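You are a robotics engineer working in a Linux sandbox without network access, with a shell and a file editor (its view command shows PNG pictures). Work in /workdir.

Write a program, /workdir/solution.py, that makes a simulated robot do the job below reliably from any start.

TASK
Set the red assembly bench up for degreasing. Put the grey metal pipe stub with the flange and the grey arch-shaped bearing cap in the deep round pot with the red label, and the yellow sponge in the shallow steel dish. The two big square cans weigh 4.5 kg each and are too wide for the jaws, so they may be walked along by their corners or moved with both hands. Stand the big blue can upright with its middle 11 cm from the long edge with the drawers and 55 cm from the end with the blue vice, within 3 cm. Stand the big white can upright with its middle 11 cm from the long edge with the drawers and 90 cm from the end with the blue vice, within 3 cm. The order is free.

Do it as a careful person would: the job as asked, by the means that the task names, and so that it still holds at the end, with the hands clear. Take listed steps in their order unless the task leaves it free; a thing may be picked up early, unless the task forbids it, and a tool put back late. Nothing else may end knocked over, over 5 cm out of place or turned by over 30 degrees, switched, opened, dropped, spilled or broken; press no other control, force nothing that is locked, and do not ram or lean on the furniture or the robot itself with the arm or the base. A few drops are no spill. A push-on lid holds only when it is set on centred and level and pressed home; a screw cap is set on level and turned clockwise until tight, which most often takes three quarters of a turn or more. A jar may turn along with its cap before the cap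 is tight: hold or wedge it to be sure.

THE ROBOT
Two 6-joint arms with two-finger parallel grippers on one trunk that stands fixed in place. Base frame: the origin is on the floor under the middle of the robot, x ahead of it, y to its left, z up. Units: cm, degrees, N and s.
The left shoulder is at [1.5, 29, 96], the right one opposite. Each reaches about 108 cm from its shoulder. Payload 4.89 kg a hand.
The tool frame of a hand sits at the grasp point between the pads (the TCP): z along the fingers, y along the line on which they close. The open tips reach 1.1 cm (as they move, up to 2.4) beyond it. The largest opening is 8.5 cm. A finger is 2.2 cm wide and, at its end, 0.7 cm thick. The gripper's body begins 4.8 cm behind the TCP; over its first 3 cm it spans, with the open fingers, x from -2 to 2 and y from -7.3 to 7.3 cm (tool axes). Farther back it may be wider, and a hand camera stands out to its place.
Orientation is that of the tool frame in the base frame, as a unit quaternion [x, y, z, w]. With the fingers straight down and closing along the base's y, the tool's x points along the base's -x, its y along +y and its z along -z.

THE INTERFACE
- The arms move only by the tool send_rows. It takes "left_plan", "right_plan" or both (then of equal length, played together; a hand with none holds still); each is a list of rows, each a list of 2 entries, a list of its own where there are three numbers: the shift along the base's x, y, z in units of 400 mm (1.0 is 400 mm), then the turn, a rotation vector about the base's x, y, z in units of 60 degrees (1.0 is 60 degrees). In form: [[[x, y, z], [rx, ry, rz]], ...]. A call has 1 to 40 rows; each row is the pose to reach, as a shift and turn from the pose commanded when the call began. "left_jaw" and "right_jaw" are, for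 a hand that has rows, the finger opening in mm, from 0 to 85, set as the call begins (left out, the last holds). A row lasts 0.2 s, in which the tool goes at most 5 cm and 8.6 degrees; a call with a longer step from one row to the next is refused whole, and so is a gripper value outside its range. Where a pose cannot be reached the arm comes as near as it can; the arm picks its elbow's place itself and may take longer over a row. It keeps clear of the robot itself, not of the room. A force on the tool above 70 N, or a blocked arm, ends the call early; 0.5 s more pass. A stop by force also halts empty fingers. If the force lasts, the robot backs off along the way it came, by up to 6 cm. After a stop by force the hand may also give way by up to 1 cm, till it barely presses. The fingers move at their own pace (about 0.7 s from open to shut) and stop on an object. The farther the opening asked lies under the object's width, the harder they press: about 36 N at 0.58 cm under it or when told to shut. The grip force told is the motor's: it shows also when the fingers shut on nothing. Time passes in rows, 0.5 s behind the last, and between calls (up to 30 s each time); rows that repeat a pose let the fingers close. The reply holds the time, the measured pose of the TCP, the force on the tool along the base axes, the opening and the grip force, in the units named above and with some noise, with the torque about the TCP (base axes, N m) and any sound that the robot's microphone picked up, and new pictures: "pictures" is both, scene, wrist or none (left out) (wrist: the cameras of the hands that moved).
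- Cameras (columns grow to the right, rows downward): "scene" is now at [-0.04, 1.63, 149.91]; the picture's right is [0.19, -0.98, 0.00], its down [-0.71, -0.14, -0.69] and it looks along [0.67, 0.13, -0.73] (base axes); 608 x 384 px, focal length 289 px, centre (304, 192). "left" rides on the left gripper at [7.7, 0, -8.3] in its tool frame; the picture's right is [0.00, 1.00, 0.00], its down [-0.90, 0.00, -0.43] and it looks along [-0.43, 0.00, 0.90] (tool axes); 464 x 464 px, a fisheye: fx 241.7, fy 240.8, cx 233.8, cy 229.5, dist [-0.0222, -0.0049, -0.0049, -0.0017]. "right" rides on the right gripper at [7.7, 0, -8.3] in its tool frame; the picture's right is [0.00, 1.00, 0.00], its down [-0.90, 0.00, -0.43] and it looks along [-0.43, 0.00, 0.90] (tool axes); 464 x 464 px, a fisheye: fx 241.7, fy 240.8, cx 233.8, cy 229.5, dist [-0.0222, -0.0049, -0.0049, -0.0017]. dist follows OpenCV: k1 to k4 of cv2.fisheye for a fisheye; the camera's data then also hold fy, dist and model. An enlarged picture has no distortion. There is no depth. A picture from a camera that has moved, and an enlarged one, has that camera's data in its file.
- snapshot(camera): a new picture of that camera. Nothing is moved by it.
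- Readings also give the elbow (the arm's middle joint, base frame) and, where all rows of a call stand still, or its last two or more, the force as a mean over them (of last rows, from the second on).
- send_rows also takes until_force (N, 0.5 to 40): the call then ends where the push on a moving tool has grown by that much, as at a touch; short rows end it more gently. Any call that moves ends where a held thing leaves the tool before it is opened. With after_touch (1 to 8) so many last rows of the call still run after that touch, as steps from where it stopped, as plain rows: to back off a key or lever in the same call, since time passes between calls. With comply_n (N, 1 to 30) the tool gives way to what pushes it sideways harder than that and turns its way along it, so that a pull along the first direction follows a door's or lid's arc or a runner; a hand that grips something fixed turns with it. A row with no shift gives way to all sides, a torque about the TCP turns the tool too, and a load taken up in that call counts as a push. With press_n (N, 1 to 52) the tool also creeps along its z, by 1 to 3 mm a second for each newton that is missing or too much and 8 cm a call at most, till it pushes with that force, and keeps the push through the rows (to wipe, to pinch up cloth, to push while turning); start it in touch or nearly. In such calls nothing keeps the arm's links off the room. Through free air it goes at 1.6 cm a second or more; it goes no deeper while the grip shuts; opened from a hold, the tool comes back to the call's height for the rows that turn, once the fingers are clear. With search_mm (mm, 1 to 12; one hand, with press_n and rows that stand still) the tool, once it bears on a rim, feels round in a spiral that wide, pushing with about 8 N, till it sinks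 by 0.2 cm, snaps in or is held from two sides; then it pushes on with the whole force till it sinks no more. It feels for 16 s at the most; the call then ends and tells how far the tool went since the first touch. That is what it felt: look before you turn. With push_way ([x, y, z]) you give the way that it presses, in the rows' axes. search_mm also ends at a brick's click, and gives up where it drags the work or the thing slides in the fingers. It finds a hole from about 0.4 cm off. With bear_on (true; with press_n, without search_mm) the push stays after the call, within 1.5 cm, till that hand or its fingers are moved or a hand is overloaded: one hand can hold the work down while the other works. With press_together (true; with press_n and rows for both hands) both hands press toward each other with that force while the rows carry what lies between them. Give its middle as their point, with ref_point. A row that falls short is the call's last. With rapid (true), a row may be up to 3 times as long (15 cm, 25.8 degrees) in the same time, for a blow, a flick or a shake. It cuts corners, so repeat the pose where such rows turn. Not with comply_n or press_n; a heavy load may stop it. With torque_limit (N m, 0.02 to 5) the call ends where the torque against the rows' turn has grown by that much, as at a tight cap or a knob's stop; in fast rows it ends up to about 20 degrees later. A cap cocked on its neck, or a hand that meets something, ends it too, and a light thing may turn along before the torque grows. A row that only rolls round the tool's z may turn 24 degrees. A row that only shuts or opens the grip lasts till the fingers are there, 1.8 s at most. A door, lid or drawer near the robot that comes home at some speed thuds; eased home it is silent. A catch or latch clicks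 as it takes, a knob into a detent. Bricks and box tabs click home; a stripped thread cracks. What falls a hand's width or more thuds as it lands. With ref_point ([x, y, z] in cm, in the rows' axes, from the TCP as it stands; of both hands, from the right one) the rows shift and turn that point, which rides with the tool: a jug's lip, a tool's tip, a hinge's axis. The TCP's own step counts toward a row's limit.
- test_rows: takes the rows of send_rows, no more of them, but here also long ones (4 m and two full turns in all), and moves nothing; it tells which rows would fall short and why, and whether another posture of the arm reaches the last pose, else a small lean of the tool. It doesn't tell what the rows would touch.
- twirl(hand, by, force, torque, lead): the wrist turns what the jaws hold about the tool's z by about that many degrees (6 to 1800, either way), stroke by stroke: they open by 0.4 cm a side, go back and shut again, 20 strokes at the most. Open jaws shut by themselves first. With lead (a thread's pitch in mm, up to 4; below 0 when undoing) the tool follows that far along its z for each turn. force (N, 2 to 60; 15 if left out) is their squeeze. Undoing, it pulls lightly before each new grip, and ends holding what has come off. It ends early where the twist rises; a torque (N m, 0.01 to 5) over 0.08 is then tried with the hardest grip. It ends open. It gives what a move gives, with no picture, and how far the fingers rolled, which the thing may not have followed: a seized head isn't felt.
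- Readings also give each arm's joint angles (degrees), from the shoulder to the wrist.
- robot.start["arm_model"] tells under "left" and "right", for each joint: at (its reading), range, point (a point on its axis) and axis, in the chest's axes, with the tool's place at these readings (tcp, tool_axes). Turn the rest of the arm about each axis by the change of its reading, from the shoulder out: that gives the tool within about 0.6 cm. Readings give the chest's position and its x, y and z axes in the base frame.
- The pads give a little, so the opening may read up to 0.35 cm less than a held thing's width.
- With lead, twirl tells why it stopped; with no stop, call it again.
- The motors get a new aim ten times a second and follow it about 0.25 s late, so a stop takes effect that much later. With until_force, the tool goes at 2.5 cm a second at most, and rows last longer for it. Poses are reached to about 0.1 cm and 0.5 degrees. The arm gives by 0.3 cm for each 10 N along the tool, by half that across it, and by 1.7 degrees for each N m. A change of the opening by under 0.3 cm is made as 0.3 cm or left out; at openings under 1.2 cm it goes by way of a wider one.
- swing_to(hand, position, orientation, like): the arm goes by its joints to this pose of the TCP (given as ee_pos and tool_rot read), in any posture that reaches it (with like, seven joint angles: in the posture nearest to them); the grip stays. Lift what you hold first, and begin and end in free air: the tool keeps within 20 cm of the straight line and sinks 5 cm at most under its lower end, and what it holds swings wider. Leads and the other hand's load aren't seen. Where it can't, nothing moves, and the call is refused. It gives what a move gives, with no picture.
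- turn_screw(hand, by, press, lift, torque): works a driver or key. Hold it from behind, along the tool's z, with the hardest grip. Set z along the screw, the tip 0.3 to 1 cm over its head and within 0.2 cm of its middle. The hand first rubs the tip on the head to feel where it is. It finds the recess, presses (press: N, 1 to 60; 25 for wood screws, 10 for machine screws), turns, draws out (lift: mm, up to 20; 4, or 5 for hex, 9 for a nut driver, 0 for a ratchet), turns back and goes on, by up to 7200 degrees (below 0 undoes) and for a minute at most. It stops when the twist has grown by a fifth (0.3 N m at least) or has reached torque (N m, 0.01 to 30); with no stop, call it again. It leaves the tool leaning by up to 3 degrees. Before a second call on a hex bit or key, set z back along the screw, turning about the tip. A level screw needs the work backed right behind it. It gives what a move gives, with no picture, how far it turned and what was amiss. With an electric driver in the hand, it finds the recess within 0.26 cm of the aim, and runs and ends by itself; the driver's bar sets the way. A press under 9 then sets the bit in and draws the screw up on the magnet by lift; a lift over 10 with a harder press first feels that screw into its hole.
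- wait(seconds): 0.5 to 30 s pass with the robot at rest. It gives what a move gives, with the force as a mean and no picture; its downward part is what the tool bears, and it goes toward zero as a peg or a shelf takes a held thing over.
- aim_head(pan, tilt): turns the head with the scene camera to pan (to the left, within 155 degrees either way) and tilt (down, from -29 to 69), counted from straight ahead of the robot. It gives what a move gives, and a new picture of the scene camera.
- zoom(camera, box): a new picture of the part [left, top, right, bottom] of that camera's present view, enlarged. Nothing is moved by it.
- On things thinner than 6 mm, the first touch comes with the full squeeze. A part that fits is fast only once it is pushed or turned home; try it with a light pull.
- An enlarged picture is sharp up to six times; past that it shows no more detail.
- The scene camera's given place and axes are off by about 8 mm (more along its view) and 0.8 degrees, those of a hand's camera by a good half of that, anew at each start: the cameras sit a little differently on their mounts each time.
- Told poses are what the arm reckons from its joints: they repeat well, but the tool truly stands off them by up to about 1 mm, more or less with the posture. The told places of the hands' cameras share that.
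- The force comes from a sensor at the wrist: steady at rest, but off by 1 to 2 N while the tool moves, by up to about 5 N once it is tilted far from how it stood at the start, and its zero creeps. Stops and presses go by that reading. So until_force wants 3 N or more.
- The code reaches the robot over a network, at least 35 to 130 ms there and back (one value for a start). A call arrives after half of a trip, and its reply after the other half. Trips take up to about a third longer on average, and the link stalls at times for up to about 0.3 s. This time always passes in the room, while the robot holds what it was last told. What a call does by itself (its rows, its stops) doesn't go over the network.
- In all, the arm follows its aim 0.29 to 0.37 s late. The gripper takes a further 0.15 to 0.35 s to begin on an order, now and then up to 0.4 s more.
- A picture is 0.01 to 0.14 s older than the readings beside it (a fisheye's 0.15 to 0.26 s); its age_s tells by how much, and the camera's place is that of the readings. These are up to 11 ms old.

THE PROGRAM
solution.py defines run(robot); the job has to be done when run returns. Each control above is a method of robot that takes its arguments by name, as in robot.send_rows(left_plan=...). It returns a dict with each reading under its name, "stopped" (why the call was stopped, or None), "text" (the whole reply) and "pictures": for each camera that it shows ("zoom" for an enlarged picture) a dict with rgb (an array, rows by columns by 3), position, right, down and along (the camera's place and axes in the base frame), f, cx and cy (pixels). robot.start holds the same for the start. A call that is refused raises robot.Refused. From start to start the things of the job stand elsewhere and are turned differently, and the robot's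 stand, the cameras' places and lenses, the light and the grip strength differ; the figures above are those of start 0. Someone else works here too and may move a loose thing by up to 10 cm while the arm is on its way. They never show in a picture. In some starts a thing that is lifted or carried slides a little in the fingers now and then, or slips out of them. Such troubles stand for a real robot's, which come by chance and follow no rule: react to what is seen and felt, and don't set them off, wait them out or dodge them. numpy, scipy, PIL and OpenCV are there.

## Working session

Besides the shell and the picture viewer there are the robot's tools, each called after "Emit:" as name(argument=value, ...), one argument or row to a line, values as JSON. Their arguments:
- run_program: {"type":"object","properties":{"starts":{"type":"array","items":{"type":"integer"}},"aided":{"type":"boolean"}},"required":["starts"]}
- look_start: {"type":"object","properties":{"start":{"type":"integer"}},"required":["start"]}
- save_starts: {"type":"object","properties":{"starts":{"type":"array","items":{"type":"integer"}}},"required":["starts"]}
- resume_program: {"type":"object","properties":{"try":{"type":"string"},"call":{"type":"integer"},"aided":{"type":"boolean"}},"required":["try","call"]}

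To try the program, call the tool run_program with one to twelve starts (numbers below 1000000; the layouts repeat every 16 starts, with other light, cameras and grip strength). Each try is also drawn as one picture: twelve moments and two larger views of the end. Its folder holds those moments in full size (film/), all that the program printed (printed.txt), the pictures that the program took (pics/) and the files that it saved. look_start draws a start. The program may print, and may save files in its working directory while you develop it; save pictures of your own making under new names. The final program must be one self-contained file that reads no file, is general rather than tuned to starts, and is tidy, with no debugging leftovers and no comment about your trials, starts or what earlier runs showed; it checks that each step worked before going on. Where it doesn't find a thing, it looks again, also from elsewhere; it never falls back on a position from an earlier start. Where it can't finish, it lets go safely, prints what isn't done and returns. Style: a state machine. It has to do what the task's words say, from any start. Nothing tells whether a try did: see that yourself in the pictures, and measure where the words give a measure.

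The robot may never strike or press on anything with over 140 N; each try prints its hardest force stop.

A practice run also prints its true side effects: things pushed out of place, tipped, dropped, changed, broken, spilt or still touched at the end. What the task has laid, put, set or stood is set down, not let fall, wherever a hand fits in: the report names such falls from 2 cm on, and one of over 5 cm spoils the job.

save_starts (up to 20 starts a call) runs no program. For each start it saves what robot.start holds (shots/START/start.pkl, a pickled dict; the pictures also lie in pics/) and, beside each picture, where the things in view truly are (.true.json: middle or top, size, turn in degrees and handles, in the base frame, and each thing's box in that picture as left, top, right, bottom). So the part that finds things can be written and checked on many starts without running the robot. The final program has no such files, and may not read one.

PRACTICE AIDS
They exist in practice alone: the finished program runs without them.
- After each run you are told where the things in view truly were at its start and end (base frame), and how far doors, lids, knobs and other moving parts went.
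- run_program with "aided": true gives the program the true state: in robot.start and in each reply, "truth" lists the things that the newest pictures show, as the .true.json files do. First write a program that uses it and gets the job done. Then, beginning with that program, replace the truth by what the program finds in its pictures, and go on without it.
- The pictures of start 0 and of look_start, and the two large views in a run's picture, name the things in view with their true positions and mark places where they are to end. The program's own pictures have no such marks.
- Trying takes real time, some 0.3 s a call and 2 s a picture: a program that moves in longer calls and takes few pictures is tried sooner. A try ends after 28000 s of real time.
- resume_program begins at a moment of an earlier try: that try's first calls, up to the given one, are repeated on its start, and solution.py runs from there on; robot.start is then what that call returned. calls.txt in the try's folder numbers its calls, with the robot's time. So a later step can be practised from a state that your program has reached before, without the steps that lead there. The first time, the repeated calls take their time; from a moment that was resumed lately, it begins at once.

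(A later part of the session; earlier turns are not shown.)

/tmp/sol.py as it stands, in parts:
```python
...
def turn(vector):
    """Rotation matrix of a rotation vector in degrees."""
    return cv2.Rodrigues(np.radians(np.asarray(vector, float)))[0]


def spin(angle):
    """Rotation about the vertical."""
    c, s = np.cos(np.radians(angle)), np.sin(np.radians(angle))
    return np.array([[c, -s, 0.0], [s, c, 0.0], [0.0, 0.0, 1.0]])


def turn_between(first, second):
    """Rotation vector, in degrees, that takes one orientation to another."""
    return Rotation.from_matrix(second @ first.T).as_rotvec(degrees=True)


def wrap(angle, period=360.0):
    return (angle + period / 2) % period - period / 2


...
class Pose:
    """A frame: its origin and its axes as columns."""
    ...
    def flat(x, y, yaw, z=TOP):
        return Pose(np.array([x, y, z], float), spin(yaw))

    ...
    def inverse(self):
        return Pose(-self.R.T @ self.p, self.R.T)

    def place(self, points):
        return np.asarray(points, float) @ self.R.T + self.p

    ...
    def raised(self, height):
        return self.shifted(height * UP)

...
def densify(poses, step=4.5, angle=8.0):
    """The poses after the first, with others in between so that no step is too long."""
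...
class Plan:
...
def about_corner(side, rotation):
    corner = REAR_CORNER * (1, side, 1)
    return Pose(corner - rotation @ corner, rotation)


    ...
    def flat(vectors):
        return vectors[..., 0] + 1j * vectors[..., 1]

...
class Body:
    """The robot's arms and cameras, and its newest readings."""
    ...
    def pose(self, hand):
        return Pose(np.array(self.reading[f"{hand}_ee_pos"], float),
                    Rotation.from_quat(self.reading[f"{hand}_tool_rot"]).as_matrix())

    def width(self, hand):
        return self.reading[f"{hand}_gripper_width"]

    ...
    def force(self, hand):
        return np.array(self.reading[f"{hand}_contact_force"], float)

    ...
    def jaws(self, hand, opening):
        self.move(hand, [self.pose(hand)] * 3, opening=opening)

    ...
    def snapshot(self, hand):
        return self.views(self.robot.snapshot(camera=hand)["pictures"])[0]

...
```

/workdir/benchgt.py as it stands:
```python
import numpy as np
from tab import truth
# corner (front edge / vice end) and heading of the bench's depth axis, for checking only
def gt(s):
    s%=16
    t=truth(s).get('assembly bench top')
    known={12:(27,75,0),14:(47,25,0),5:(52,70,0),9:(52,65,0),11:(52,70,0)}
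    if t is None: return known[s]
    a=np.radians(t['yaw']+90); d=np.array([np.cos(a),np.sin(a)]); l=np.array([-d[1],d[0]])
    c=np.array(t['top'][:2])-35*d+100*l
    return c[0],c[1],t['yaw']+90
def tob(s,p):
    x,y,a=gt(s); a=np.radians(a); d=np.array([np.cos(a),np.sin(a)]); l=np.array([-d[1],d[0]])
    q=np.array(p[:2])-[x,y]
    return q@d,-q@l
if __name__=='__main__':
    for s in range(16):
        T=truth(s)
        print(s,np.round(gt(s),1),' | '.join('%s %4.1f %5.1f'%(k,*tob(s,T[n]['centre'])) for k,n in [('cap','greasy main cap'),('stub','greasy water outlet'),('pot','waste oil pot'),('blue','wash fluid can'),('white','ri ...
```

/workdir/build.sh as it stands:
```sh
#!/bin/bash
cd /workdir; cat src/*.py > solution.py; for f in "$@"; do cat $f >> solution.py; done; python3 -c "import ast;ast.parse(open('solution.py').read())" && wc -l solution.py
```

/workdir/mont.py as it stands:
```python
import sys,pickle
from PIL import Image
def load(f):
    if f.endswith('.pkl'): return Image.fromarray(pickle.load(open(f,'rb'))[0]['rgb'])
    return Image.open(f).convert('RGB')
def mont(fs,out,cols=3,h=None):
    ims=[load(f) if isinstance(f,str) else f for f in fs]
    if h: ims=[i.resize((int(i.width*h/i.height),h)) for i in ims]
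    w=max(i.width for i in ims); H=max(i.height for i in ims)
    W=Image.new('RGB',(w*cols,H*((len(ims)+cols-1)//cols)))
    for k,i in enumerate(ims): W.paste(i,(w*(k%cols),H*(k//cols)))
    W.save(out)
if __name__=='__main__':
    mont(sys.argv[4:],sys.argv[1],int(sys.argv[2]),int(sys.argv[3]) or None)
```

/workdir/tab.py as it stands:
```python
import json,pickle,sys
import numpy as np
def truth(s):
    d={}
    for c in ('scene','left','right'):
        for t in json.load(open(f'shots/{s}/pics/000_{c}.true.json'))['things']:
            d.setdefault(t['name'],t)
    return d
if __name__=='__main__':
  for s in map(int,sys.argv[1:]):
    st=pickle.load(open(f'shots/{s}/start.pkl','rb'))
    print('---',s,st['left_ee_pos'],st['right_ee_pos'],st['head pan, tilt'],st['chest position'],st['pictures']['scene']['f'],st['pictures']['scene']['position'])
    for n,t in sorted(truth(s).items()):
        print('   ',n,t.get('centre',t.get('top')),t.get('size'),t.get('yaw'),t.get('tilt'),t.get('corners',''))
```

View /tmp/m.png

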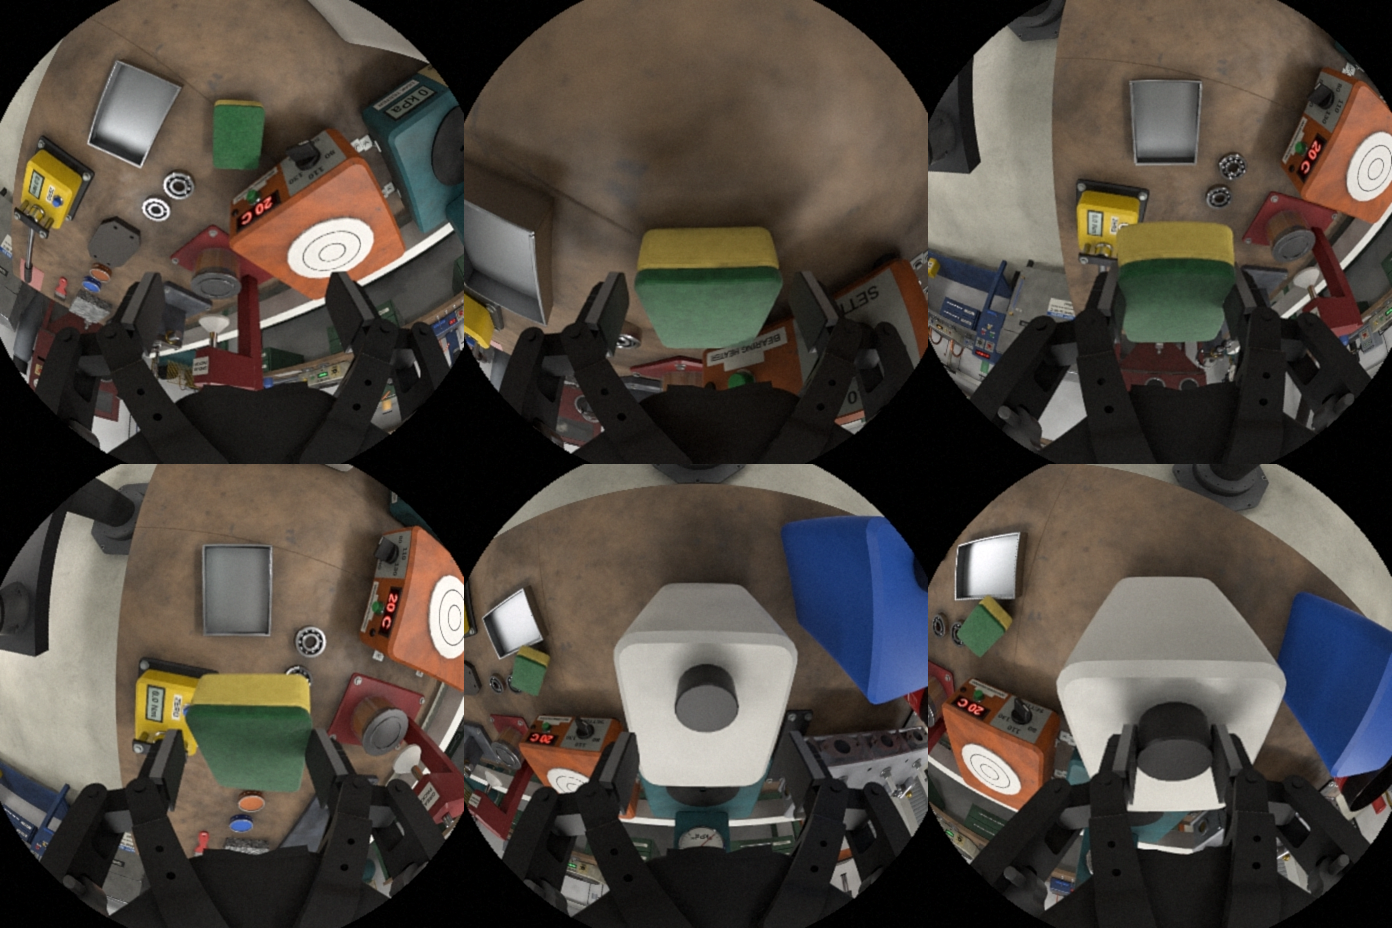

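```bash
cd /workdir; sed -n '70,78p;101,106p' runs/013_start0/calls.txt | cut -c1-200; cat dev.py; python3 -c "
import json
for t in json.load(open('shots/0/pics/000_scene.true.json')) if 0 else []: print(t)
"; ls shots/0 shots/0/pics; python3 - <<'E'
import json,glob
d=json.load(open(glob.glob('/workdir/shots/0/pics/*scene.true.json')[0]))
for t in (d if isinstance(d,list) else d['things']):
    if t['name'] in ('sponge','wash fluid can','nut dish','greasy main cap','greasy water outlet'): print(t)
E
```

```text
70 195.7 s snapshot
71 198.5 s send_rows
72 198.6 s snapshot
73 201.1 s send_rows
74 202.2 s send_rows
75 202.3 s snapshot
76 203.3 s send_rows
77 203.4 s snapshot
78 207.2 s send_rows
101 253.3 s send_rows
102 253.4 s snapshot
103 255.8 s send_rows
104 257.0 s send_rows
105 257.1 s snapshot
106 258.1 s send_rows
import sys,glob,os,pickle,json,importlib
src=''.join(open(f).read() for f in sorted(glob.glob('/workdir/src/*.py')))
open('/tmp/sol.py','w').write(src); sys.path.insert(0,'/tmp')
from sol import *
from benchgt import gt
from tab import truth
from PIL import Image
from mont import mont
np.set_printoptions(precision=2,suppress=True,linewidth=160)
RUNS={int(d.split('start')[1])%16:d for d in glob.glob('/workdir/runs/00[89]_start*')}
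def bodyballs(r):
    out=[]
    for h in HANDS:
        P=Posture(h,[Pose(np.array(r[h+'_ee_pos']),Rotation.from_quat(r[h+'_tool_rot']).as_matrix())])
        out+=[P.arm_balls()[0],P.carried(hand_balls(r[h+'_gripper_width']))[0]]
    return np.vstack(out)
def loadview(f):
    p,t,r=pickle.load(open(f,'rb'))
    h=min(HANDS,key=lambda h:length(np.array(r[h+'_ee_pos'])-p['position']))
    v=View(h,p,bodyballs(r)); v.file=os.path.basename(f)[:-4]; return v
def views(s,pat='sv*'): return [loadview(f) for f in sorted(glob.glob(RUNS[s]+'/'+pat+'.pkl'))]
def startviews(s):
    st=pickle.load(open(f'/workdir/shots/{s}/start.pkl','rb'))
    return [View(k,p,bodyballs(st)) for k,p in st['pictures'].items()]
def grid(B,x0,x1,y0,y1,z,res):
    X,Y=np.meshgrid(np.arange(x1,x0,-res),np.arange(y1,y0,-res),indexing='ij')
    return B.place(np.stack([X,Y,np.full_like(X,z)],-1))
def tint(vs):
    W={}
    for n in set(v.name for v in vs):
        W[n]=wood_colour([v for v in vs if v.name==n])
    for v in vs: v.colours=Colours(v,W[v.name])
    return W
def berr(s,B): G=Pose.flat(*gt(s)); return np.r_[G.local(B.p)[:2],wrap(B.yaw-G.yaw)]
def calviews(s,pat='[sh]v*'):
    E,W=pickle.load(open(f'/tmp/cal{s}.pkl','rb')); vs=views(s,pat)
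    for v in vs: v.correct(E[v.name]); v.wood=W[v.name]; v.colours=Colours(v,W[v.name])
    return vs
def drawblocks(v,blocks,S=2,col=(0,255,0)):
    im=cv2.resize(v.rgb,None,fx=S,fy=S,interpolation=cv2.INTER_CUBIC); im=(255*(im/255)**0.7).astype(np.uint8)
    def line(a,b):
        P=np.linspace(a,b,10)
        if (v.pose.local(P)[:,2]>3).all(): cv2.polylines(im,[((v.project(P)+.5)*S-.5).astype(np.int32)],False,col,1)
    for b in blocks:
        lo,hi=b.outline(0),b.outline(b.size[2])
        for k in range(24):
            line(lo[k],lo[k-1]); line(hi[k],hi[k-1])
            if k%6==3: line(lo[k],hi[k])
    return Image.fromarray(im)
TN={'blue can':'wash fluid can','white can':'rinse aid can','pot':'waste oil pot','sponge':'sponge','dish':'nut dish','bearing cap':'greasy main cap','pipe stub':'greasy water outlet'}
def tpose(t,n):
    if n=='sponge':
        c=np.array(t['corners']); e=[c[1]-c[0],c[2]-c[1]]; yaw=bearing(max(e,key=lambda x:length(x[:2])))
    else: yaw=t['yaw']+(180 if n in CAN_GOALS else 0)
    return Pose.flat(*t['centre'][:2],yaw)
def perr(n,P,G): return '%4.1f %4.1f %3.0f'%(*(P.p-G.p)[:2],wrap(P.yaw-G.yaw,KINDS[n].period) if KINDS[n].period else 0)
shots/0:
pics
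start.pkl

shots/0/pics:
000_left.json
000_left.png
000_left.true.json
000_right.json
000_right.png
000_right.true.json
000_scene.json
000_scene.png
000_scene.true.json
{'name': 'greasy water outlet', 'centre': [60.8, -14.2, 91.0], 'size': [9.6, 6.8, 6.0], 'yaw': 91.0, 'tilt': 0, 'foot_top_z': [88.0, 94.0], 'box': [380, 177, 415, 205]}
{'name': 'greasy main cap', 'centre': [51.4, 22.4, 89.1], 'size': [11.0, 5.2, 2.2], 'yaw': -18.0, 'tilt': 0, 'foot_top_z': [88.0, 90.2], 'box': [245, 181, 280, 217]}
{'name': 'sponge', 'centre': [79.3, -25.6, 89.6], 'corners': [[74.1, -24.3, 88.3], [80.1, -30.9, 88.3], [84.5, -26.9, 88.3], [78.5, -20.2, 89.7]], 'top_z': 91.2, 'box': [414, 143, 451, 170]}
{'name': 'nut dish', 'centre': [65.8, -33.3, 89.2], 'size': [14.0, 10.0, 2.5], 'yaw': 102.0, 'tilt': 0, 'foot_top_z': [88.0, 90.5], 'box': [434, 175, 499, 206]}
{'name': 'wash fluid can', 'centre': [68.4, 30.5, 99.7], 'size': [17.0, 13.0, 23.5], 'yaw': -180.0, 'tilt': 0, 'foot_top_z': [88.0, 111.5], 'box': [215, 86, 280, 178]}
```

```bash
cd /workdir; cat > exp_walk.py <<'E'

np.set_printoptions(precision=2,suppress=True,linewidth=200)
def run(robot):
    body=Body(robot); hand='left'; nm='wash fluid can'
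    def tr():
        r=robot.snapshot(camera=hand); return [t for t in r['truth'] if t['name']==nm][0]
    t=tr(); can=Pose.flat(*t['centre'][:2],t['yaw']+180)
    held=can.inverse()@body.pose(hand); grip=held.inverse()
    log=open('trace.txt','w',buffering=1)
    def rep(tag,want):
        r=body.reading; t=tr(); P=body.pose(hand); c=P@grip
        d=spin(t['yaw']+180).T@(np.array(t['centre'])-want.place((0,0,11.7)))
        print(tag,'t%.1f'%r['time'],'F',spin(c.yaw).T@body.force(hand),'T',spin(c.yaw).T@r[hand+'_wrist_torque'],'w',body.width(hand),'hand-want',spin(c.yaw).T@(P.p-(want@held).p),'| true-want',d,'%.0f'%wrap(t['yaw']+180-want.yaw),'tilt',t['tilt'],t['foot_top_z'],r['stopped'] or '',file=log)
    state={'o':body.pose(hand)}
    def go(poses,lift,tag):
        o=state['o']; aims=densify([o]+[p@held for p in poses],1.5,7.5)
        rows=[[((a.p-o.p)/40).tolist(),(turn_between(o.R,a.R)/60).tolist()] for a in aims]
        kw=dict(press_n=lift,push_way=[0,0,1]) if lift else {}
        body.reading=robot.send_rows(**{hand+'_plan':rows},**kw)
        state['o']=aims[-1]; rep(tag,poses[-1])
        if tag=='edge': print(body.reading['text'],file=log)
    L=22
    go([can]*4,L,'lift')
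    go([can@about_corner(0,turn([0,a,0])) for a in (1,2,3,4)],L,'edge')
    def tip(side,k): return about_corner(side,turn([-side*6*k,0,0])@turn([0,4,0]))
    for side,angle in [[1.0, 24.0], [-1.0, 18.0], [-1.0, 24.0], [1.0, -30.0], [1.0, -30.0], [-1.0, 30.0], [1.0, -18.0]]:
        stands=[can@about_corner(side,spin(a)) for a in np.linspace(0,angle,int(abs(angle)/3)+2)]
        can=stands[-1]
        go([stands[0]@tip(side,k) for k in (.33,.67,1)],L,' up  ')
        go([s@tip(side,1) for s in stands[1:]],L,' swiv')
        go([can@tip(side,k) for k in (.67,.33,0)],L,' down')
    go([can@about_corner(0,turn([0,a,0])) for a in (3,2,1,0,0,0)],8,'flat')
    go([can]*6,1,'flat')
    body.jaws(hand,7.5); rep('open',can)
E
./build.sh exp_walk.py
```

```text
1455 solution.py
```

Emit:
resume_program(
  try="013_start0",
  call=73,
  aided=true,
)

```text
start 0: the program ran to its end; ended at 248 s after 53 calls; force stops 0; side effects: bench sponge was dropped, not set down; sponge was let fall 17 cm into its place; picture: runs/014_start0/film.png
truly, at the start (base frame, cm): greasy water outlet middle [60.8, -14.2, 91.0], turned 91.0 degrees; waste oil pot middle [71.0, 49.0, 96.5], turned -169.0 degrees; greasy main cap middle [51.4, 22.4, 89.1], turned -18.0 degrees; sponge middle [79.3, -25.6, 89.6]; nut dish middle [65.8, -33.3, 89.2], turned 102.0 degrees; wash fluid can middle [68.4, 30.5, 99.7], turned -180.0 degrees; assembly bench top top [82.0, -25.0, 88.0], turned -90.0 degrees; rinse aid can middle [70.9, 1.5, 99.7], turned -180.0 degrees
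truly, at the end (base frame, cm): greasy water outlet middle [70.2, 48.8, 93.6], turned -159.0 degrees; waste oil pot middle [71.0, 49.0, 96.5], turned -169.0 degrees; greasy main cap middle [70.2, 50.0, 89.5], turned 19.0 degrees; sponge middle [75.2, -30.8, 90.8]; nut dish middle [65.8, -33.3, 89.2], turned 102.0 degrees; wash fluid can middle [69.5, 22.3, 99.7], turned -143.0 degrees; assembly bench top top [82.0, -25.0, 88.0], turned -90.0 degrees; rinse aid can middle [70.9, 1.5, 99.7], turned -180.0 degrees
truly, parts that move: vacuum tester clamp slides from 0 (shut) to 71 (open) mm: 0 at the start, 0 to 0 on the way, 0 at the end; blanking clamp lever turns from 0 (shut) to 90 (open) degrees: 0 at the start, 0 to 0 on the way, 0 at the end; sprung blanking pad slides from 0 (shut) to 9 (open) mm: -0 at the start, -0 to -0 on the way, -0 at the end; vacuum pump switch turns from 0 (shut) to 90 (open) degrees: 0 at the start, 0 to 0 on the way, 0 at the end; blue vice jaw slides from 0 (shut) to 80 (open) mm: 12 at the start, 12 to 12 on the way, 12 at the end; blue vice screw turns from 0 (shut) to 5760 (open) degrees: 864 at the start, 864 to 864 on the way, 864 at the end; torque zero key slides from 0 (shut) to 4 (open) mm: -0 at the start, -0 to -0 on the way, -0 at the end; packer lever turns from 0 (shut) to 80 (open) degrees: -0 at the start, -0 to -0 on the way, -0 at the end
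```

```bash
cd /workdir; d=$(ls -d runs/* | tail -1); cat $d/trace.txt | cut -c1-260
```

```text
lift t202.7 F [  0.4  -0.6 -29.2] T [-0.04 -0.    0.14] w 3.88 hand-want [0.12 0.12 0.13] | true-want [-0.   0.1  0.1] 0 tilt 0 [88.0, 111.6] 
edge t204.4 F [ -6.6   1.1 -17.4] T [-0.18  0.09 -0.02] w 3.88 hand-want [-0.03  0.12  0.08] | true-want [-0.04  0.1   0.07] -1 tilt 4 [88.0, 112.6] 
time: 204.4
left_ee_pos: [65.45, 30.66, 112.46]
left_tool_rot: [0.011, 0.999, -0.002, 0.052]
left_contact_force: [-6.6, 1.1, -17.4]
left_wrist_torque: [-0.18, 0.09, -0.02]
left_gripper_width: 3.88
left_grasp_force: 35.9
left_joint angles: [-2.2, 9.9, 0.0, 83.5, 99.4, 89.4, -3.4]
left_elbow: [13.42, 41.6, 137.9]
right_ee_pos: [31.99, -51.94, 133.88]
right_tool_rot: [0.174, 0.985, 0.002, 0.0]
right_contact_force: [0.2, -0.4, 1.5]
right_wrist_torque: [0.07, 0.04, 0.02]
right_gripper_width: 6.52
right_grasp_force: 0.1
right_joint angles: [-50.0, -23.8, 0.0, 77.5, 53.5, 89.8, -29.8]
right_elbow: [-4.49, -28.4, 134.89]
left joints allow a turn about the tool's z of: [170.0, -170.0]
chest position: [0.01, 0.03, 96.01]
chest axes: [[1.0, 0.0, -0.0001], [0.0, 1.0, -0.0002], [0.0001, 0.0002, 1.0]]
head pan, tilt: [10.8, 46.6]
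 up   t205.9 F [ -5.47  -5.34 -17.9 ] T [ 0.46 -0.22 -0.32] w 3.88 hand-want [-0.   -0.12  0.05] | true-want [-0.04  0.09  0.01] -2 tilt 6 [88.0, 113.5] 
 swiv t208.6 F [ -3.81  -2.63 -21.6 ] T [ 0.61 -0.1  -0.28] w 3.88 hand-want [ 0.08 -0.07 -0.02] | true-want [ 0.07  0.08 -0.09] -3 tilt 6 [88.0, 113.4] 
 down t210.1 F [ -0.69   4.27 -29.3 ] T [-0.13 -0.07  0.32] w 3.84 hand-want [0.15 0.21 0.31] | true-want [-0.01  0.22  0.17] 0 tilt 4 [88.0, 112.7] 
 up   t211.6 F [  1.14   3.66 -32.  ] T [-0.25 -0.03  0.35] w 3.88 hand-want [0.2  0.14 0.85] | true-want [-0.29 -0.1   0.31] -0 tilt 8 [88.0, 114.3] 
 swiv t213.9 F [  0.38   2.49 -35.5 ] T [-0.35 -0.02  0.18] w 3.88 hand-want [0.16 0.06 2.58] | true-want [-1.5  -0.3   0.91] -0 tilt 13 [88.0, 115.3] 
 down t215.6 F [-0.21 -0.08  0.6 ] T [ 0.02 -0.04  0.  ] w 0.0 hand-want [ 0.18 -0.09  5.57] | true-want [-3.7  -0.85 -0.53] -5 tilt 0 [88.0, 111.5] stopped in row 3 (left hand): the held thing left the tool; the commanded pose is now the measured one
 up   t217.1 F [-0.15  0.13  0.4 ] T [-0.01 -0.02 -0.01] w 0.0 hand-want [ 0.12 -0.1   7.23] | true-want [-3.81  0.46 -1.09] -5 tilt 0 [88.0, 111.5] 
 swiv t219.5 F [0.66 0.46 0.8 ] T [-0.05  0.1  -0.02] w 0.0 hand-want [ 0.31  0.73 11.62] | true-want [-2.82  3.88 -1.09] -29 tilt 0 [88.0, 111.5] 
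 down t221.3 F [-0.39 -0.32  1.1 ] T [ 0.06 -0.06  0.01] w 0.0 hand-want [ 0.29  0.75 13.46] | true-want [-2.18  2.73 -0.53] -29 tilt 0 [88.0, 111.5] 
 up   t222.8 F [0.16 0.54 0.6 ] T [-0.05  0.02 -0.04] w 0.0 hand-want [ 0.28  0.71 15.21] | true-want [-1.55  1.58 -1.09] -29 tilt 0 [88.0, 111.5] 
 swiv t225.8 F [-0.56  0.23  1.  ] T [-0.   -0.08 -0.01] w 0.0 hand-want [-0.09  0.82 21.78] | true-want [ 1.71 -1.43 -1.09] 1 tilt 0 [88.0, 111.5] 
 down t227.3 F [-0.14 -0.03  1.  ] T [ 0.01  0.01 -0.01] w 0.0 hand-want [-0.13  0.83 23.64] | true-want [ 1.73 -0.12 -0.53] 1 tilt 0 [88.0, 111.5] 
 up   t228.8 F [-0.05 -0.09 -0.2 ] T [ 0.   -0.01 -0.02] w 0.0 hand-want [-0.1   0.74 25.46] | true-want [ 1.71 -1.43 -1.09] 1 tilt 0 [88.0, 111.5] 
 swiv t231.9 F [ 0.08 -0.7   0.3 ] T [0.12 0.01 0.  ] w 0.0 hand-want [-0.5   0.7  31.99] | true-want [ 3.02 -5.66 -1.09] 31 tilt 0 [88.0, 111.5] 
 down t233.0 F [-0.41 -0.29 -0.1 ] T [ 0.05 -0.03  0.  ] w 0.0 hand-want [-0.8   3.04 32.44] | true-want [ 3.69 -4.54 -0.53] 31 tilt 0 [88.0, 111.5] 
 up   t234.0 F [-0.51 -0.38 -0.1 ] T [ 0.06 -0.06  0.  ] w 0.0 hand-want [-0.98  5.64 31.92] | true-want [ 4.37 -3.41 -1.09] 31 tilt 0 [88.0, 111.5] 
 swiv t235.1 F [-0.8   0.04  0.2 ] T [ 0.01 -0.12  0.  ] w 0.0 hand-want [-1.12 11.35 31.91] | true-want [ 7.72 -0.52 -1.09] 1 tilt 0 [88.0, 111.5] 
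 down t236.6 F [ 0.05 -1.1  -0.5 ] T [ 0.15 -0.01  0.02] w 0.0 hand-want [-1.14 11.38 33.74] | true-want [ 7.7  -1.83 -0.53] 1 tilt 0 [88.0, 111.5] 
 up   t238.1 F [ 0.45 -1.02 -0.7 ] T [0.12 0.03 0.  ] w 0.0 hand-want [-1.09 11.36 35.48] | true-want [ 7.68 -3.14 -1.09] 1 tilt 0 [88.0, 111.5] 
 swiv t240.0 F [ 0.38 -0.66 -0.5 ] T [0.09 0.03 0.01] w 0.0 hand-want [-1.91  9.85 37.32] | true-want [ 8.73 -5.6  -1.09] 19 tilt 0 [88.0, 111.5] 
 down t241.0 F [ 0.15 -0.38 -0.4 ] T [ 0.05 -0.   -0.01] w 0.0 hand-want [-2.98 12.13 37.81] | true-want [ 9.16 -4.36 -0.53] 19 tilt 0 [88.0, 111.5] 
flat t243.1 F [ 0.11 -0.09 -0.9 ] T [-0.01 -0.03 -0.02] w 0.0 hand-want [-3.01 12.05 39.25] | true-want [ 9.95 -4.63  0.  ] 19 tilt 0 [88.0, 111.5] 
flat t245.2 F [ 0.18 -0.58 -0.8 ] T [ 0.06 -0.02  0.  ] w 0.0 hand-want [-3.   12.05 39.25] | true-want [ 9.95 -4.63  0.  ] 19 tilt 0 [88.0, 111.5] 
open t247.5 F [ 0.18 -0.58 -0.8 ] T [ 0.05 -0.01  0.01] w 7.52 hand-want [-3.   12.05 39.25] | true-want [ 9.95 -4.63  0.  ] 19 tilt 0 [88.0, 111.5] 
```

```bash
cd /workdir; python3 - <<'E'
s=open('exp_walk.py').read()
a=s.index("    state={'o'"); 
s=s[:a]+'''    state={'o':body.pose(hand),'x':0.5}
    def go(poses,adapt,tag):
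        o=state['o']; aims=densify([o]+[(p@held).raised(state['x']) for p in poses],1.5,7.5)
        rows=[[((a.p-o.p)/40).tolist(),(turn_between(o.R,a.R)/60).tolist()] for a in aims]
        body.reading=robot.send_rows(**{hand+'_plan':rows})
        state['o']=aims[-1]; rep(tag+' x%.2f'%state['x'],poses[-1])
        err=(poses[-1]@held).p[2]-body.pose(hand).p[2]
        if adapt: state['x']=min(state['x']+err,0.6)
    L=1
    go([can]*2,0,'lift')
    go([can@about_corner(0,turn([0,a,0])) for a in (1,2,3,4)],L,'edge')
    def tip(side,k): return about_corner(side,turn([-side*6*k,0,0])@turn([0,4,0]))
    first=True
    for side,angle in [[1.0, 24.0], [-1.0, 18.0], [-1.0, 24.0], [1.0, -30.0], [1.0, -30.0], [-1.0, 30.0], [1.0, -18.0]]:
        stands=[can@about_corner(side,spin(a)) for a in np.linspace(0,angle,int(abs(angle)/3)+2)]
        can=stands[-1]
        go([stands[0]@tip(side,k) for k in (.33,.67,1)],L,' up  ')
        if first:
            for s in stands[1:]: go([s@tip(side,1)],L,' swiv')
        else: go([s@tip(side,1) for s in stands[1:]],L,' swiv')
        first=False
        go([can@tip(side,k) for k in (.67,.33,0)],L,' down')
    go([can@about_corner(0,turn([0,a,0])) for a in (3,2,1,0,0,0)],1,'flat')
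    go([can]*2,1,'flat')
    go([can]*2,1,'flat')
    go([can]*2,1,'flat')
    body.jaws(hand,7.5); rep('open',can)
'''
open('exp_walk.py','w').write(s)
E
./build.sh exp_walk.py
```

```text
1461 solution.py
```

Emit:
resume_program(
  try="013_start0",
  call=73,
  aided=true,
)

```text
start 0: the program ran to its end; ended at 260 s after 73 calls; force stops 0; side effects: bench sponge was dropped, not set down; sponge was let fall 17 cm into its place; picture: runs/015_start0/film.png
truly, at the start (base frame, cm): greasy water outlet middle [60.8, -14.2, 91.0], turned 91.0 degrees; waste oil pot middle [71.0, 49.0, 96.5], turned -169.0 degrees; greasy main cap middle [51.4, 22.4, 89.1], turned -18.0 degrees; sponge middle [79.3, -25.6, 89.6]; nut dish middle [65.8, -33.3, 89.2], turned 102.0 degrees; wash fluid can middle [68.4, 30.5, 99.7], turned -180.0 degrees; assembly bench top top [82.0, -25.0, 88.0], turned -90.0 degrees; rinse aid can middle [70.9, 1.5, 99.7], turned -180.0 degrees
truly, at the end (base frame, cm): waste oil pot middle [71.0, 49.0, 96.5], turned -169.0 degrees; sponge middle [75.2, -30.8, 90.8]; nut dish middle [65.8, -33.3, 89.2], turned 102.0 degrees; wash fluid can middle [59.5, 20.4, 99.7], turned -163.0 degrees; assembly bench top top [82.0, -25.0, 88.0], turned -90.0 degrees; rinse aid can middle [70.9, 1.5, 99.7], turned -180.0 degrees; head spark plug middle [92.0, 28.0, 104.9], turned -90.0 degrees; bolts drawer middle [68.6, 42.0, 76.9], slid to 0.0 (shut 0.0, open 45.9); head spark plug middle [92.0, 41.0, 104.9], turned -90.0 degrees
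truly, parts that move: bolts drawer slides from 0 (shut) to 459 (open) mm: 0 at the start, 0 to 0 on the way, 0 at the end; vacuum pump switch turns from 0 (shut) to 90 (open) degrees: 0 at the start, 0 to 0 on the way, 0 at the end; blue vice jaw slides from 0 (shut) to 80 (open) mm: 12 at the start, 12 to 12 on the way, 12 at the end; blue vice screw turns from 0 (shut) to 5760 (open) degrees: 864 at the start, 864 to 864 on the way, 864 at the end; sprung blanking pad slides from 0 (shut) to 9 (open) mm: -0 at the start, -0 to -0 on the way, -0 at the end; vacuum tester clamp slides from 0 (shut) to 71 (open) mm: 0 at the start, 0 to 0 on the way, 0 at the end; blanking clamp lever turns from 0 (shut) to 90 (open) degrees: 0 at the start, 0 to 0 on the way, 0 at the end; gauge needle turns from 0 (shut) to 270 (open) degrees: -0 at the start, -0 to -0 on the way, -0 at the end
```

```bash
cd /workdir; d=$(ls -d runs/* | tail -1); cat $d/trace.txt | cut -c1-200
```

```text
lift x0.50 t202.3 F [-2.6 -2.9 -8.2] T [-0.39  0.13 -0.1 ] w 3.88 hand-want [-0.    0.02  0.01] | true-want [0. 0. 0.] 0 tilt 0 [88.0, 111.5] 
edge x0.50 t204.0 F [ -8.4  -0.4 -14.4] T [-0.04  0.09 -0.04] w 3.88 hand-want [-0.3   0.17 -0.22] | true-want [-0.14  0.1  -0.13] -1 tilt 3 [88.0, 112.2] 
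 up   x0.60 t205.5 F [ -4.8  -4.8 -18.5] T [ 0.62 -0.09 -0.31] w 3.88 hand-want [-0.12 -0.06 -0.29] | true-want [ 0.06  0.19 -0.29] -2 tilt 5 [88.0, 113.1] 
 swiv x0.60 t206.6 F [ -4.38  -3.5  -19.5 ] T [ 0.66 -0.28 -0.31] w 3.88 hand-want [-0.15 -0.02 -0.4 ] | true-want [ 0.14  0.22 -0.29] -2 tilt 5 [88.0, 112.9] 
 swiv x0.60 t207.7 F [ -4.02  -2.92 -20.  ] T [ 0.58 -0.33 -0.33] w 3.88 hand-want [-0.09 -0.02 -0.4 ] | true-want [ 0.21  0.22 -0.39] -2 tilt 4 [88.0, 112.9] 
 swiv x0.60 t208.8 F [ -3.96  -3.77 -20.5 ] T [ 0.68 -0.06 -0.29] w 3.88 hand-want [-0.17 -0.   -0.5 ] | true-want [ 0.17  0.22 -0.39] -2 tilt 4 [88.0, 112.8] 
 swiv x0.60 t209.8 F [ -3.64  -2.94 -23.1 ] T [ 0.58 -0.2  -0.33] w 3.88 hand-want [-0.06 -0.04 -0.47] | true-want [ 0.32  0.29 -0.39] -2 tilt 4 [88.0, 112.8] 
 swiv x0.60 t210.9 F [  2.25  -1.91 -33.6 ] T [ 0.56 -0.14 -0.3 ] w 3.88 hand-want [ 0.07  0.14 -0.39] | true-want [ 0.27  0.37 -0.29] -2 tilt 5 [88.0, 112.9] 
 swiv x0.60 t212.0 F [  1.62  -0.13 -34.7 ] T [ 0.6  -0.11 -0.2 ] w 3.88 hand-want [0.18 0.12 0.05] | true-want [ 0.09  0.37 -0.09] -2 tilt 5 [88.0, 113.4] 
 swiv x0.55 t213.1 F [  0.74  -0.65 -32.6 ] T [ 0.54 -0.17 -0.27] w 3.88 hand-want [0.19 0.12 0.22] | true-want [-0.02  0.35 -0.09] -2 tilt 6 [88.0, 113.5] 
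 swiv x0.33 t214.2 F [ -1.61  -1.43 -26.5 ] T [ 0.76  0.   -0.2 ] w 3.88 hand-want [0.11 0.11 0.22] | true-want [-0.    0.4  -0.09] -2 tilt 6 [88.0, 113.5] 
 swiv x0.11 t215.2 F [ -3.85  -1.42 -22.1 ] T [ 0.66 -0.09 -0.2 ] w 3.88 hand-want [ 0.07 -0.02  0.16] | true-want [-0.04  0.34 -0.09] -3 tilt 5 [88.0, 113.4] 
 down x-0.05 t216.7 F [ -5.71   5.33 -17.8 ] T [-0.13  0.13  0.23] w 3.88 hand-want [0.04 0.21 0.11] | true-want [ 0.08  0.18 -0.03] -1 tilt 3 [88.0, 112.3] 
 up   x-0.16 t218.2 F [ -2.87   5.2  -21.5 ] T [-0.39 -0.16  0.4 ] w 3.88 hand-want [ 0.07  0.19 -0.11] | true-want [ 0.34 -0.16 -0.29] -0 tilt 5 [88.0, 113.0] 
 swiv x-0.05 t220.5 F [ -2.8    4.05 -22.3 ] T [-0.7  -0.05  0.17] w 3.88 hand-want [ 0.1  -0.04 -0.07] | true-want [ 0.22 -0.63 -0.39] -1 tilt 4 [88.0, 112.9] 
 down x0.02 t222.0 F [ -2.72  -4.79 -23.3 ] T [ 0.15  0.02 -0.37] w 3.88 hand-want [ 0.02 -0.17 -0.02] | true-want [ 0.35 -0.29 -0.23] -3 tilt 2 [88.0, 112.0] 
 up   x0.04 t223.5 F [ -2.07   4.24 -23.4 ] T [-0.2  -0.19  0.44] w 3.88 hand-want [0.08 0.05 0.06] | true-want [ 0.28 -0.41 -0.29] -1 tilt 5 [88.0, 113.0] 
 swiv x-0.02 t226.2 F [ -3.6    3.99 -22.  ] T [-0.65 -0.1   0.17] w 3.88 hand-want [ 0.   -0.11  0.16] | true-want [ 0.03 -0.78 -0.39] -1 tilt 4 [88.0, 112.9] 
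 down x-0.18 t227.6 F [ -3.54  -4.95 -22.2 ] T [ 0.11  0.08 -0.41] w 3.88 hand-want [-0.1  -0.25 -0.13] | true-want [ 0.43 -0.47 -0.43] -3 tilt 0 [88.0, 111.6] 
 up   x-0.05 t229.1 F [ -2.81  -5.68 -24.6 ] T [ 0.07 -0.14 -0.6 ] w 3.88 hand-want [ 0.02 -0.2  -0.08] | true-want [ 0.49 -0.44 -0.39] -3 tilt 6 [88.0, 112.7] 
 swiv x0.03 t232.2 F [ -2.29  -2.91 -24.5 ] T [ 0.64 -0.1  -0.23] w 3.91 hand-want [ 0.09  0.03 -0.01] | true-want [ 0.34  0.48 -0.59] -3 tilt 3 [88.0, 112.4] 
 down x0.04 t233.7 F [ -3.72   6.23 -22.1 ] T [-0.14  0.2   0.37] w 3.88 hand-want [0.08 0.18 0.15] | true-want [ 0.55  0.16 -0.43] 0 tilt 0 [88.0, 111.6] 
 up   x-0.11 t235.2 F [ -5.01  -4.44 -20.5 ] T [ 0.3  -0.2  -0.43] w 3.88 hand-want [ 0.01 -0.07  0.12] | true-want [ 0.34  0.11 -0.59] -2 tilt 4 [88.0, 112.5] 
 swiv x-0.23 t238.2 F [ -5.05  -4.66 -20.  ] T [ 0.67  0.09 -0.17] w 3.91 hand-want [-0.04  0.06  0.03] | true-want [ 0.28  0.88 -0.79] -2 tilt 1 [88.0, 111.9] 
 down x-0.26 t239.7 F [ -2.47   8.33 -10.7 ] T [-0.1   0.19  0.38] w 3.88 hand-want [0.1  0.41 0.38] | true-want [ 0.54  0.54 -0.43] 0 tilt 1 [88.0, 111.7] 
 up   x-0.64 t241.2 F [-1.71  9.49 -3.  ] T [0.07 0.2  0.51] w 3.88 hand-want [0.07 0.33 0.4 ] | true-want [ 0.5   0.55 -0.39] -0 tilt 6 [88.0, 112.8] 
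 swiv x-1.04 t244.3 F [-4.19  9.81  1.  ] T [-0.31  0.12  0.13] w 3.88 hand-want [0.03 0.21 0.15] | true-want [ 0.41 -0.25 -0.59] -1 tilt 4 [88.0, 112.3] 
 down x-1.19 t245.9 F [ -3.65 -12.11   5.8 ] T [ 0.27  0.08 -0.26] w 3.84 hand-want [-0.02 -0.36  0.24] | true-want [ 0.41 -0.55 -0.43] -2 tilt 0 [88.0, 111.5] 
 up   x-1.43 t247.4 F [  0.02 -10.85   9.1 ] T [ 0.05  0.07 -0.24] w 3.88 hand-want [ 0.1  -0.32  0.24] | true-want [ 0.49 -0.56 -0.39] -2 tilt 6 [88.0, 112.7] 
 swiv x-1.67 t249.7 F [ -4.08 -11.51  10.6 ] T [ 0.23 -0.02 -0.08] w 3.88 hand-want [ 0.03 -0.26  0.07] | true-want [ 0.42 -0.14 -0.59] -2 tilt 4 [88.0, 112.4] 
 down x-1.74 t251.2 F [-7.53 13.3  14.8 ] T [-0.06  0.14 -0.01] w 3.84 hand-want [-0.02  0.43  0.08] | true-want [ 0.35  0.35 -0.53] -2 tilt 0 [88.0, 111.5] 
flat x-1.82 t253.2 F [20.48  6.69 23.4 ] T [ 0.17 -0.3  -0.08] w 3.84 hand-want [0.81 0.25 0.55] | true-want [0.82 0.15 0.  ] -1 tilt 0 [88.0, 111.5] 
flat x-2.37 t254.5 F [13.07  7.21 28.7 ] T [ 0.02 -0.24 -0.09] w 3.84 hand-want [0.63 0.25 0.24] | true-want [0.82 0.15 0.  ] -1 tilt 0 [88.0, 111.5] 
flat x-2.61 t255.8 F [ 7.67  9.39 29.1 ] T [0.04 0.36 0.15] w 3.84 hand-want [ 0.48  0.22 -0.15] | true-want [0.82 0.15 0.  ] -1 tilt 0 [88.0, 111.5] 
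flat x-2.46 t257.1 F [11.71  5.98 21.3 ] T [-0.02 -0.3  -0.39] w 3.84 hand-want [ 0.48  0.22 -0.16] | true-want [0.82 0.15 0.  ] -1 tilt 0 [88.0, 111.5] 
open t259.8 F [-0.06  0.13  1.  ] T [ 0.01  0.02 -0.01] w 7.52 hand-want [ 0.49  0.23 -0.15] | true-want [0.82 0.15 0.  ] -1 tilt 0 [88.0, 111.5] 
```

```bash
cd /workdir; sed -i "s/'x':0.5/'x':0.0/; s/    L=1/    L=0/; s/first=True/first=False/; s/,1,'flat')/,0,'flat')/" exp_walk.py; ./build.sh exp_walk.py
```

```text
1461 solution.py
```

Emit:
resume_program(
  try="013_start0",
  call=73,
  aided=true,
)

```text
start 0: the program ran to its end; ended at 253 s after 57 calls; force stops 0; side effects: bench sponge was dropped, not set down; sponge was let fall 17 cm into its place; picture: runs/016_start0/film.png
truly, at the start (base frame, cm): greasy water outlet middle [60.8, -14.2, 91.0], turned 91.0 degrees; waste oil pot middle [71.0, 49.0, 96.5], turned -169.0 degrees; greasy main cap middle [51.4, 22.4, 89.1], turned -18.0 degrees; sponge middle [79.3, -25.6, 89.6]; nut dish middle [65.8, -33.3, 89.2], turned 102.0 degrees; wash fluid can middle [68.4, 30.5, 99.7], turned -180.0 degrees; assembly bench top top [82.0, -25.0, 88.0], turned -90.0 degrees; rinse aid can middle [70.9, 1.5, 99.7], turned -180.0 degrees
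truly, at the end (base frame, cm): waste oil pot middle [71.0, 49.0, 96.5], turned -169.0 degrees; sponge middle [75.2, -30.8, 90.8]; nut dish middle [65.8, -33.3, 89.2], turned 102.0 degrees; wash fluid can middle [59.0, 20.2, 99.7], turned -163.0 degrees; assembly bench top top [82.0, -25.0, 88.0], turned -90.0 degrees; rinse aid can middle [70.9, 1.5, 99.7], turned -180.0 degrees; head spark plug middle [92.0, 28.0, 104.9], turned -90.0 degrees; head spark plug middle [92.0, 41.0, 104.9], turned -90.0 degrees; bolts drawer middle [68.6, 42.0, 76.9], slid to 0.0 (shut 0.0, open 45.9)
truly, parts that move: bolts drawer slides from 0 (shut) to 459 (open) mm: 0 at the start, 0 to 0 on the way, 0 at the end; vacuum pump switch turns from 0 (shut) to 90 (open) degrees: 0 at the start, 0 to 0 on the way, 0 at the end; blue vice jaw slides from 0 (shut) to 80 (open) mm: 12 at the start, 12 to 12 on the way, 12 at the end; blue vice screw turns from 0 (shut) to 5760 (open) degrees: 864 at the start, 864 to 864 on the way, 864 at the end; sprung blanking pad slides from 0 (shut) to 9 (open) mm: -0 at the start, -0 to -0 on the way, -0 at the end; vacuum tester clamp slides from 0 (shut) to 71 (open) mm: 0 at the start, 0 to 0 on the way, 0 at the end; blanking clamp lever turns from 0 (shut) to 90 (open) degrees: 0 at the start, 0 to 0 on the way, 0 at the end; gauge needle turns from 0 (shut) to 270 (open) degrees: -0 at the start, -0 to -0 on the way, -0 at the end
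```

```bash
cd /workdir; d=$(ls -d runs/* | tail -1); cat $d/trace.txt | cut -c1-200
```

```text
lift x0.00 t202.3 F [-0.71 -4.3   0.8 ] T [ 0.26 -0.16  0.24] w 3.88 hand-want [-0.01  0.    0.  ] | true-want [0. 0. 0.] 0 tilt 0 [88.0, 111.5] 
edge x0.00 t204.0 F [ -9.7    0.78 -10.8 ] T [-0.18  0.04  0.1 ] w 3.88 hand-want [-0.27  0.19 -0.67] | true-want [ 0.16  0.1  -0.43] -1 tilt 1 [88.0, 111.7] 
 up   x0.00 t205.6 F [ -0.92  -3.52 -26.8 ] T [ 0.63 -0.22 -0.36] w 3.88 hand-want [-0.02  0.07 -0.78] | true-want [ 0.46  0.2  -0.59] -2 tilt 5 [88.0, 112.5] 
 swiv x0.00 t208.3 F [ -0.81  -2.48 -28.9 ] T [ 0.42 -0.1  -0.36] w 3.88 hand-want [-0.03  0.06 -0.64] | true-want [ 0.42  0.16 -0.49] -3 tilt 4 [88.0, 112.6] 
 down x0.00 t209.8 F [ -1.19   4.61 -27.2 ] T [-0.03 -0.03  0.38] w 3.84 hand-want [ 0.12  0.25 -0.12] | true-want [ 0.3   0.19 -0.13] -1 tilt 2 [88.0, 112.2] 
 up   x0.00 t211.3 F [ -0.61   5.04 -26.3 ] T [-0.1   0.12  0.52] w 3.88 hand-want [ 0.14  0.23 -0.02] | true-want [ 0.23  0.11 -0.09] -0 tilt 6 [88.0, 113.4] 
 swiv x0.00 t213.6 F [ -2.65   4.5  -24.4 ] T [-0.31  0.04  0.35] w 3.88 hand-want [0.03 0.07 0.1 ] | true-want [ 0.05 -0.22 -0.09] -0 tilt 6 [88.0, 113.4] 
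 down x0.00 t215.0 F [ -3.75  -5.22 -22.4 ] T [ 0.11 -0.01 -0.39] w 3.84 hand-want [-0.02 -0.17  0.16] | true-want [-0.01 -0.26 -0.03] -2 tilt 3 [88.0, 112.4] 
 up   x0.00 t216.5 F [ -3.9    5.36 -20.3 ] T [-0.34  0.09  0.29] w 3.88 hand-want [0.01 0.14 0.21] | true-want [-0.09 -0.23 -0.09] -1 tilt 6 [88.0, 113.4] 
 swiv x0.00 t219.2 F [ -5.71   5.16 -16.9 ] T [-0.44  0.11  0.21] w 3.88 hand-want [-0.09 -0.    0.38] | true-want [-0.32 -0.5   0.01] -1 tilt 6 [88.0, 113.5] 
 down x0.00 t220.7 F [ -5.33  -4.68 -18.7 ] T [ 0.11 -0.04 -0.25] w 3.88 hand-want [-0.08 -0.22  0.28] | true-want [-0.07 -0.38 -0.03] -2 tilt 3 [88.0, 112.3] 
 up   x0.00 t222.1 F [ -4.73  -6.12 -20.2 ] T [ 0.14  0.06 -0.48] w 3.88 hand-want [-0.11 -0.2   0.19] | true-want [-0.01 -0.35 -0.09] -3 tilt 6 [88.0, 113.3] 
 swiv x0.00 t225.2 F [ -4.17  -3.67 -20.8 ] T [ 0.77 -0.1  -0.18] w 3.88 hand-want [-0.01 -0.02  0.06] | true-want [ 0.1   0.28 -0.29] -2 tilt 4 [88.0, 112.9] 
 down x0.00 t226.7 F [ -5.78   6.14 -19.1 ] T [-0.14  0.07  0.37] w 3.88 hand-want [0.03 0.2  0.11] | true-want [ 0.27  0.12 -0.23] -1 tilt 1 [88.0, 111.9] 
 up   x0.00 t228.2 F [ -4.63  -4.58 -20.1 ] T [ 0.52 -0.06 -0.39] w 3.88 hand-want [-0.05 -0.1   0.01] | true-want [ 0.21  0.09 -0.39] -2 tilt 4 [88.0, 112.8] 
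 swiv x0.00 t231.3 F [ -4.23  -4.53 -20.9 ] T [ 0.73 -0.08 -0.15] w 3.91 hand-want [-0.03  0.06  0.06] | true-want [ 0.07  0.69 -0.59] -2 tilt 3 [88.0, 112.5] 
 down x0.00 t232.8 F [ -5.14   5.94 -20.1 ] T [-0.19  0.02  0.37] w 3.88 hand-want [0.03 0.28 0.11] | true-want [ 0.42  0.36 -0.43] 0 tilt 0 [88.0, 111.6] 
 up   x0.00 t234.2 F [ -3.63   6.22 -21.1 ] T [-0.2  -0.07  0.54] w 3.88 hand-want [0.05 0.26 0.12] | true-want [ 0.48  0.25 -0.39] 1 tilt 5 [88.0, 112.7] 
 swiv x0.00 t237.3 F [ -4.04   4.46 -19.9 ] T [-0.63 -0.01  0.2 ] w 3.88 hand-want [-0.01  0.07  0.14] | true-want [ 0.26 -0.63 -0.59] -1 tilt 3 [88.0, 112.3] 
 down x0.00 t238.8 F [ -1.66  -6.53 -16.8 ] T [ 0.2   0.11 -0.4 ] w 3.88 hand-want [ 0.05 -0.17  0.24] | true-want [ 0.53 -0.38 -0.43] -3 tilt 0 [88.0, 111.6] 
 up   x0.00 t240.3 F [  0.35  -6.19 -17.6 ] T [-0.08 -0.02 -0.63] w 3.88 hand-want [ 0.12 -0.19  0.29] | true-want [ 0.56 -0.47 -0.39] -3 tilt 6 [88.0, 112.7] 
 swiv x0.00 t242.7 F [ -3.38  -6.09 -17.3 ] T [ 0.53 -0.01 -0.28] w 3.88 hand-want [-0.03 -0.05  0.23] | true-want [ 0.38  0.08 -0.59] -2 tilt 4 [88.0, 112.4] 
 down x0.00 t244.2 F [ -6.4    6.75 -15.5 ] T [-0.21 -0.04  0.29] w 3.84 hand-want [-0.06  0.22  0.34] | true-want [ 0.3   0.15 -0.53] -1 tilt 0 [88.0, 111.5] 
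flat x0.00 t246.3 F [12.14  1.08  0.8 ] T [ 0.58 -0.06  0.25] w 3.88 hand-want [0.5  0.12 1.17] | true-want [0.28 0.11 0.  ] -1 tilt 0 [88.0, 111.5] 
flat x0.00 t247.5 F [11.53  1.48  0.8 ] T [ 0.55 -0.1   0.25] w 3.88 hand-want [0.49 0.12 1.18] | true-want [0.28 0.11 0.  ] -1 tilt 0 [88.0, 111.5] 
flat x0.00 t248.8 F [11.28  1.36  1.1 ] T [ 0.57 -0.09  0.26] w 3.88 hand-want [0.48 0.12 1.19] | true-want [0.28 0.11 0.  ] -1 tilt 0 [88.0, 111.5] 
flat x0.00 t250.1 F [10.99  1.47  1.  ] T [ 0.58 -0.1   0.25] w 3.88 hand-want [0.47 0.12 1.2 ] | true-want [0.28 0.11 0.  ] -1 tilt 0 [88.0, 111.5] 
open t253.0 F [0.22 0.35 0.4 ] T [-0.04  0.05 -0.02] w 7.52 hand-want [0.47 0.12 1.2 ] | true-want [0.28 0.11 0.  ] -1 tilt 0 [88.0, 111.5] 
```

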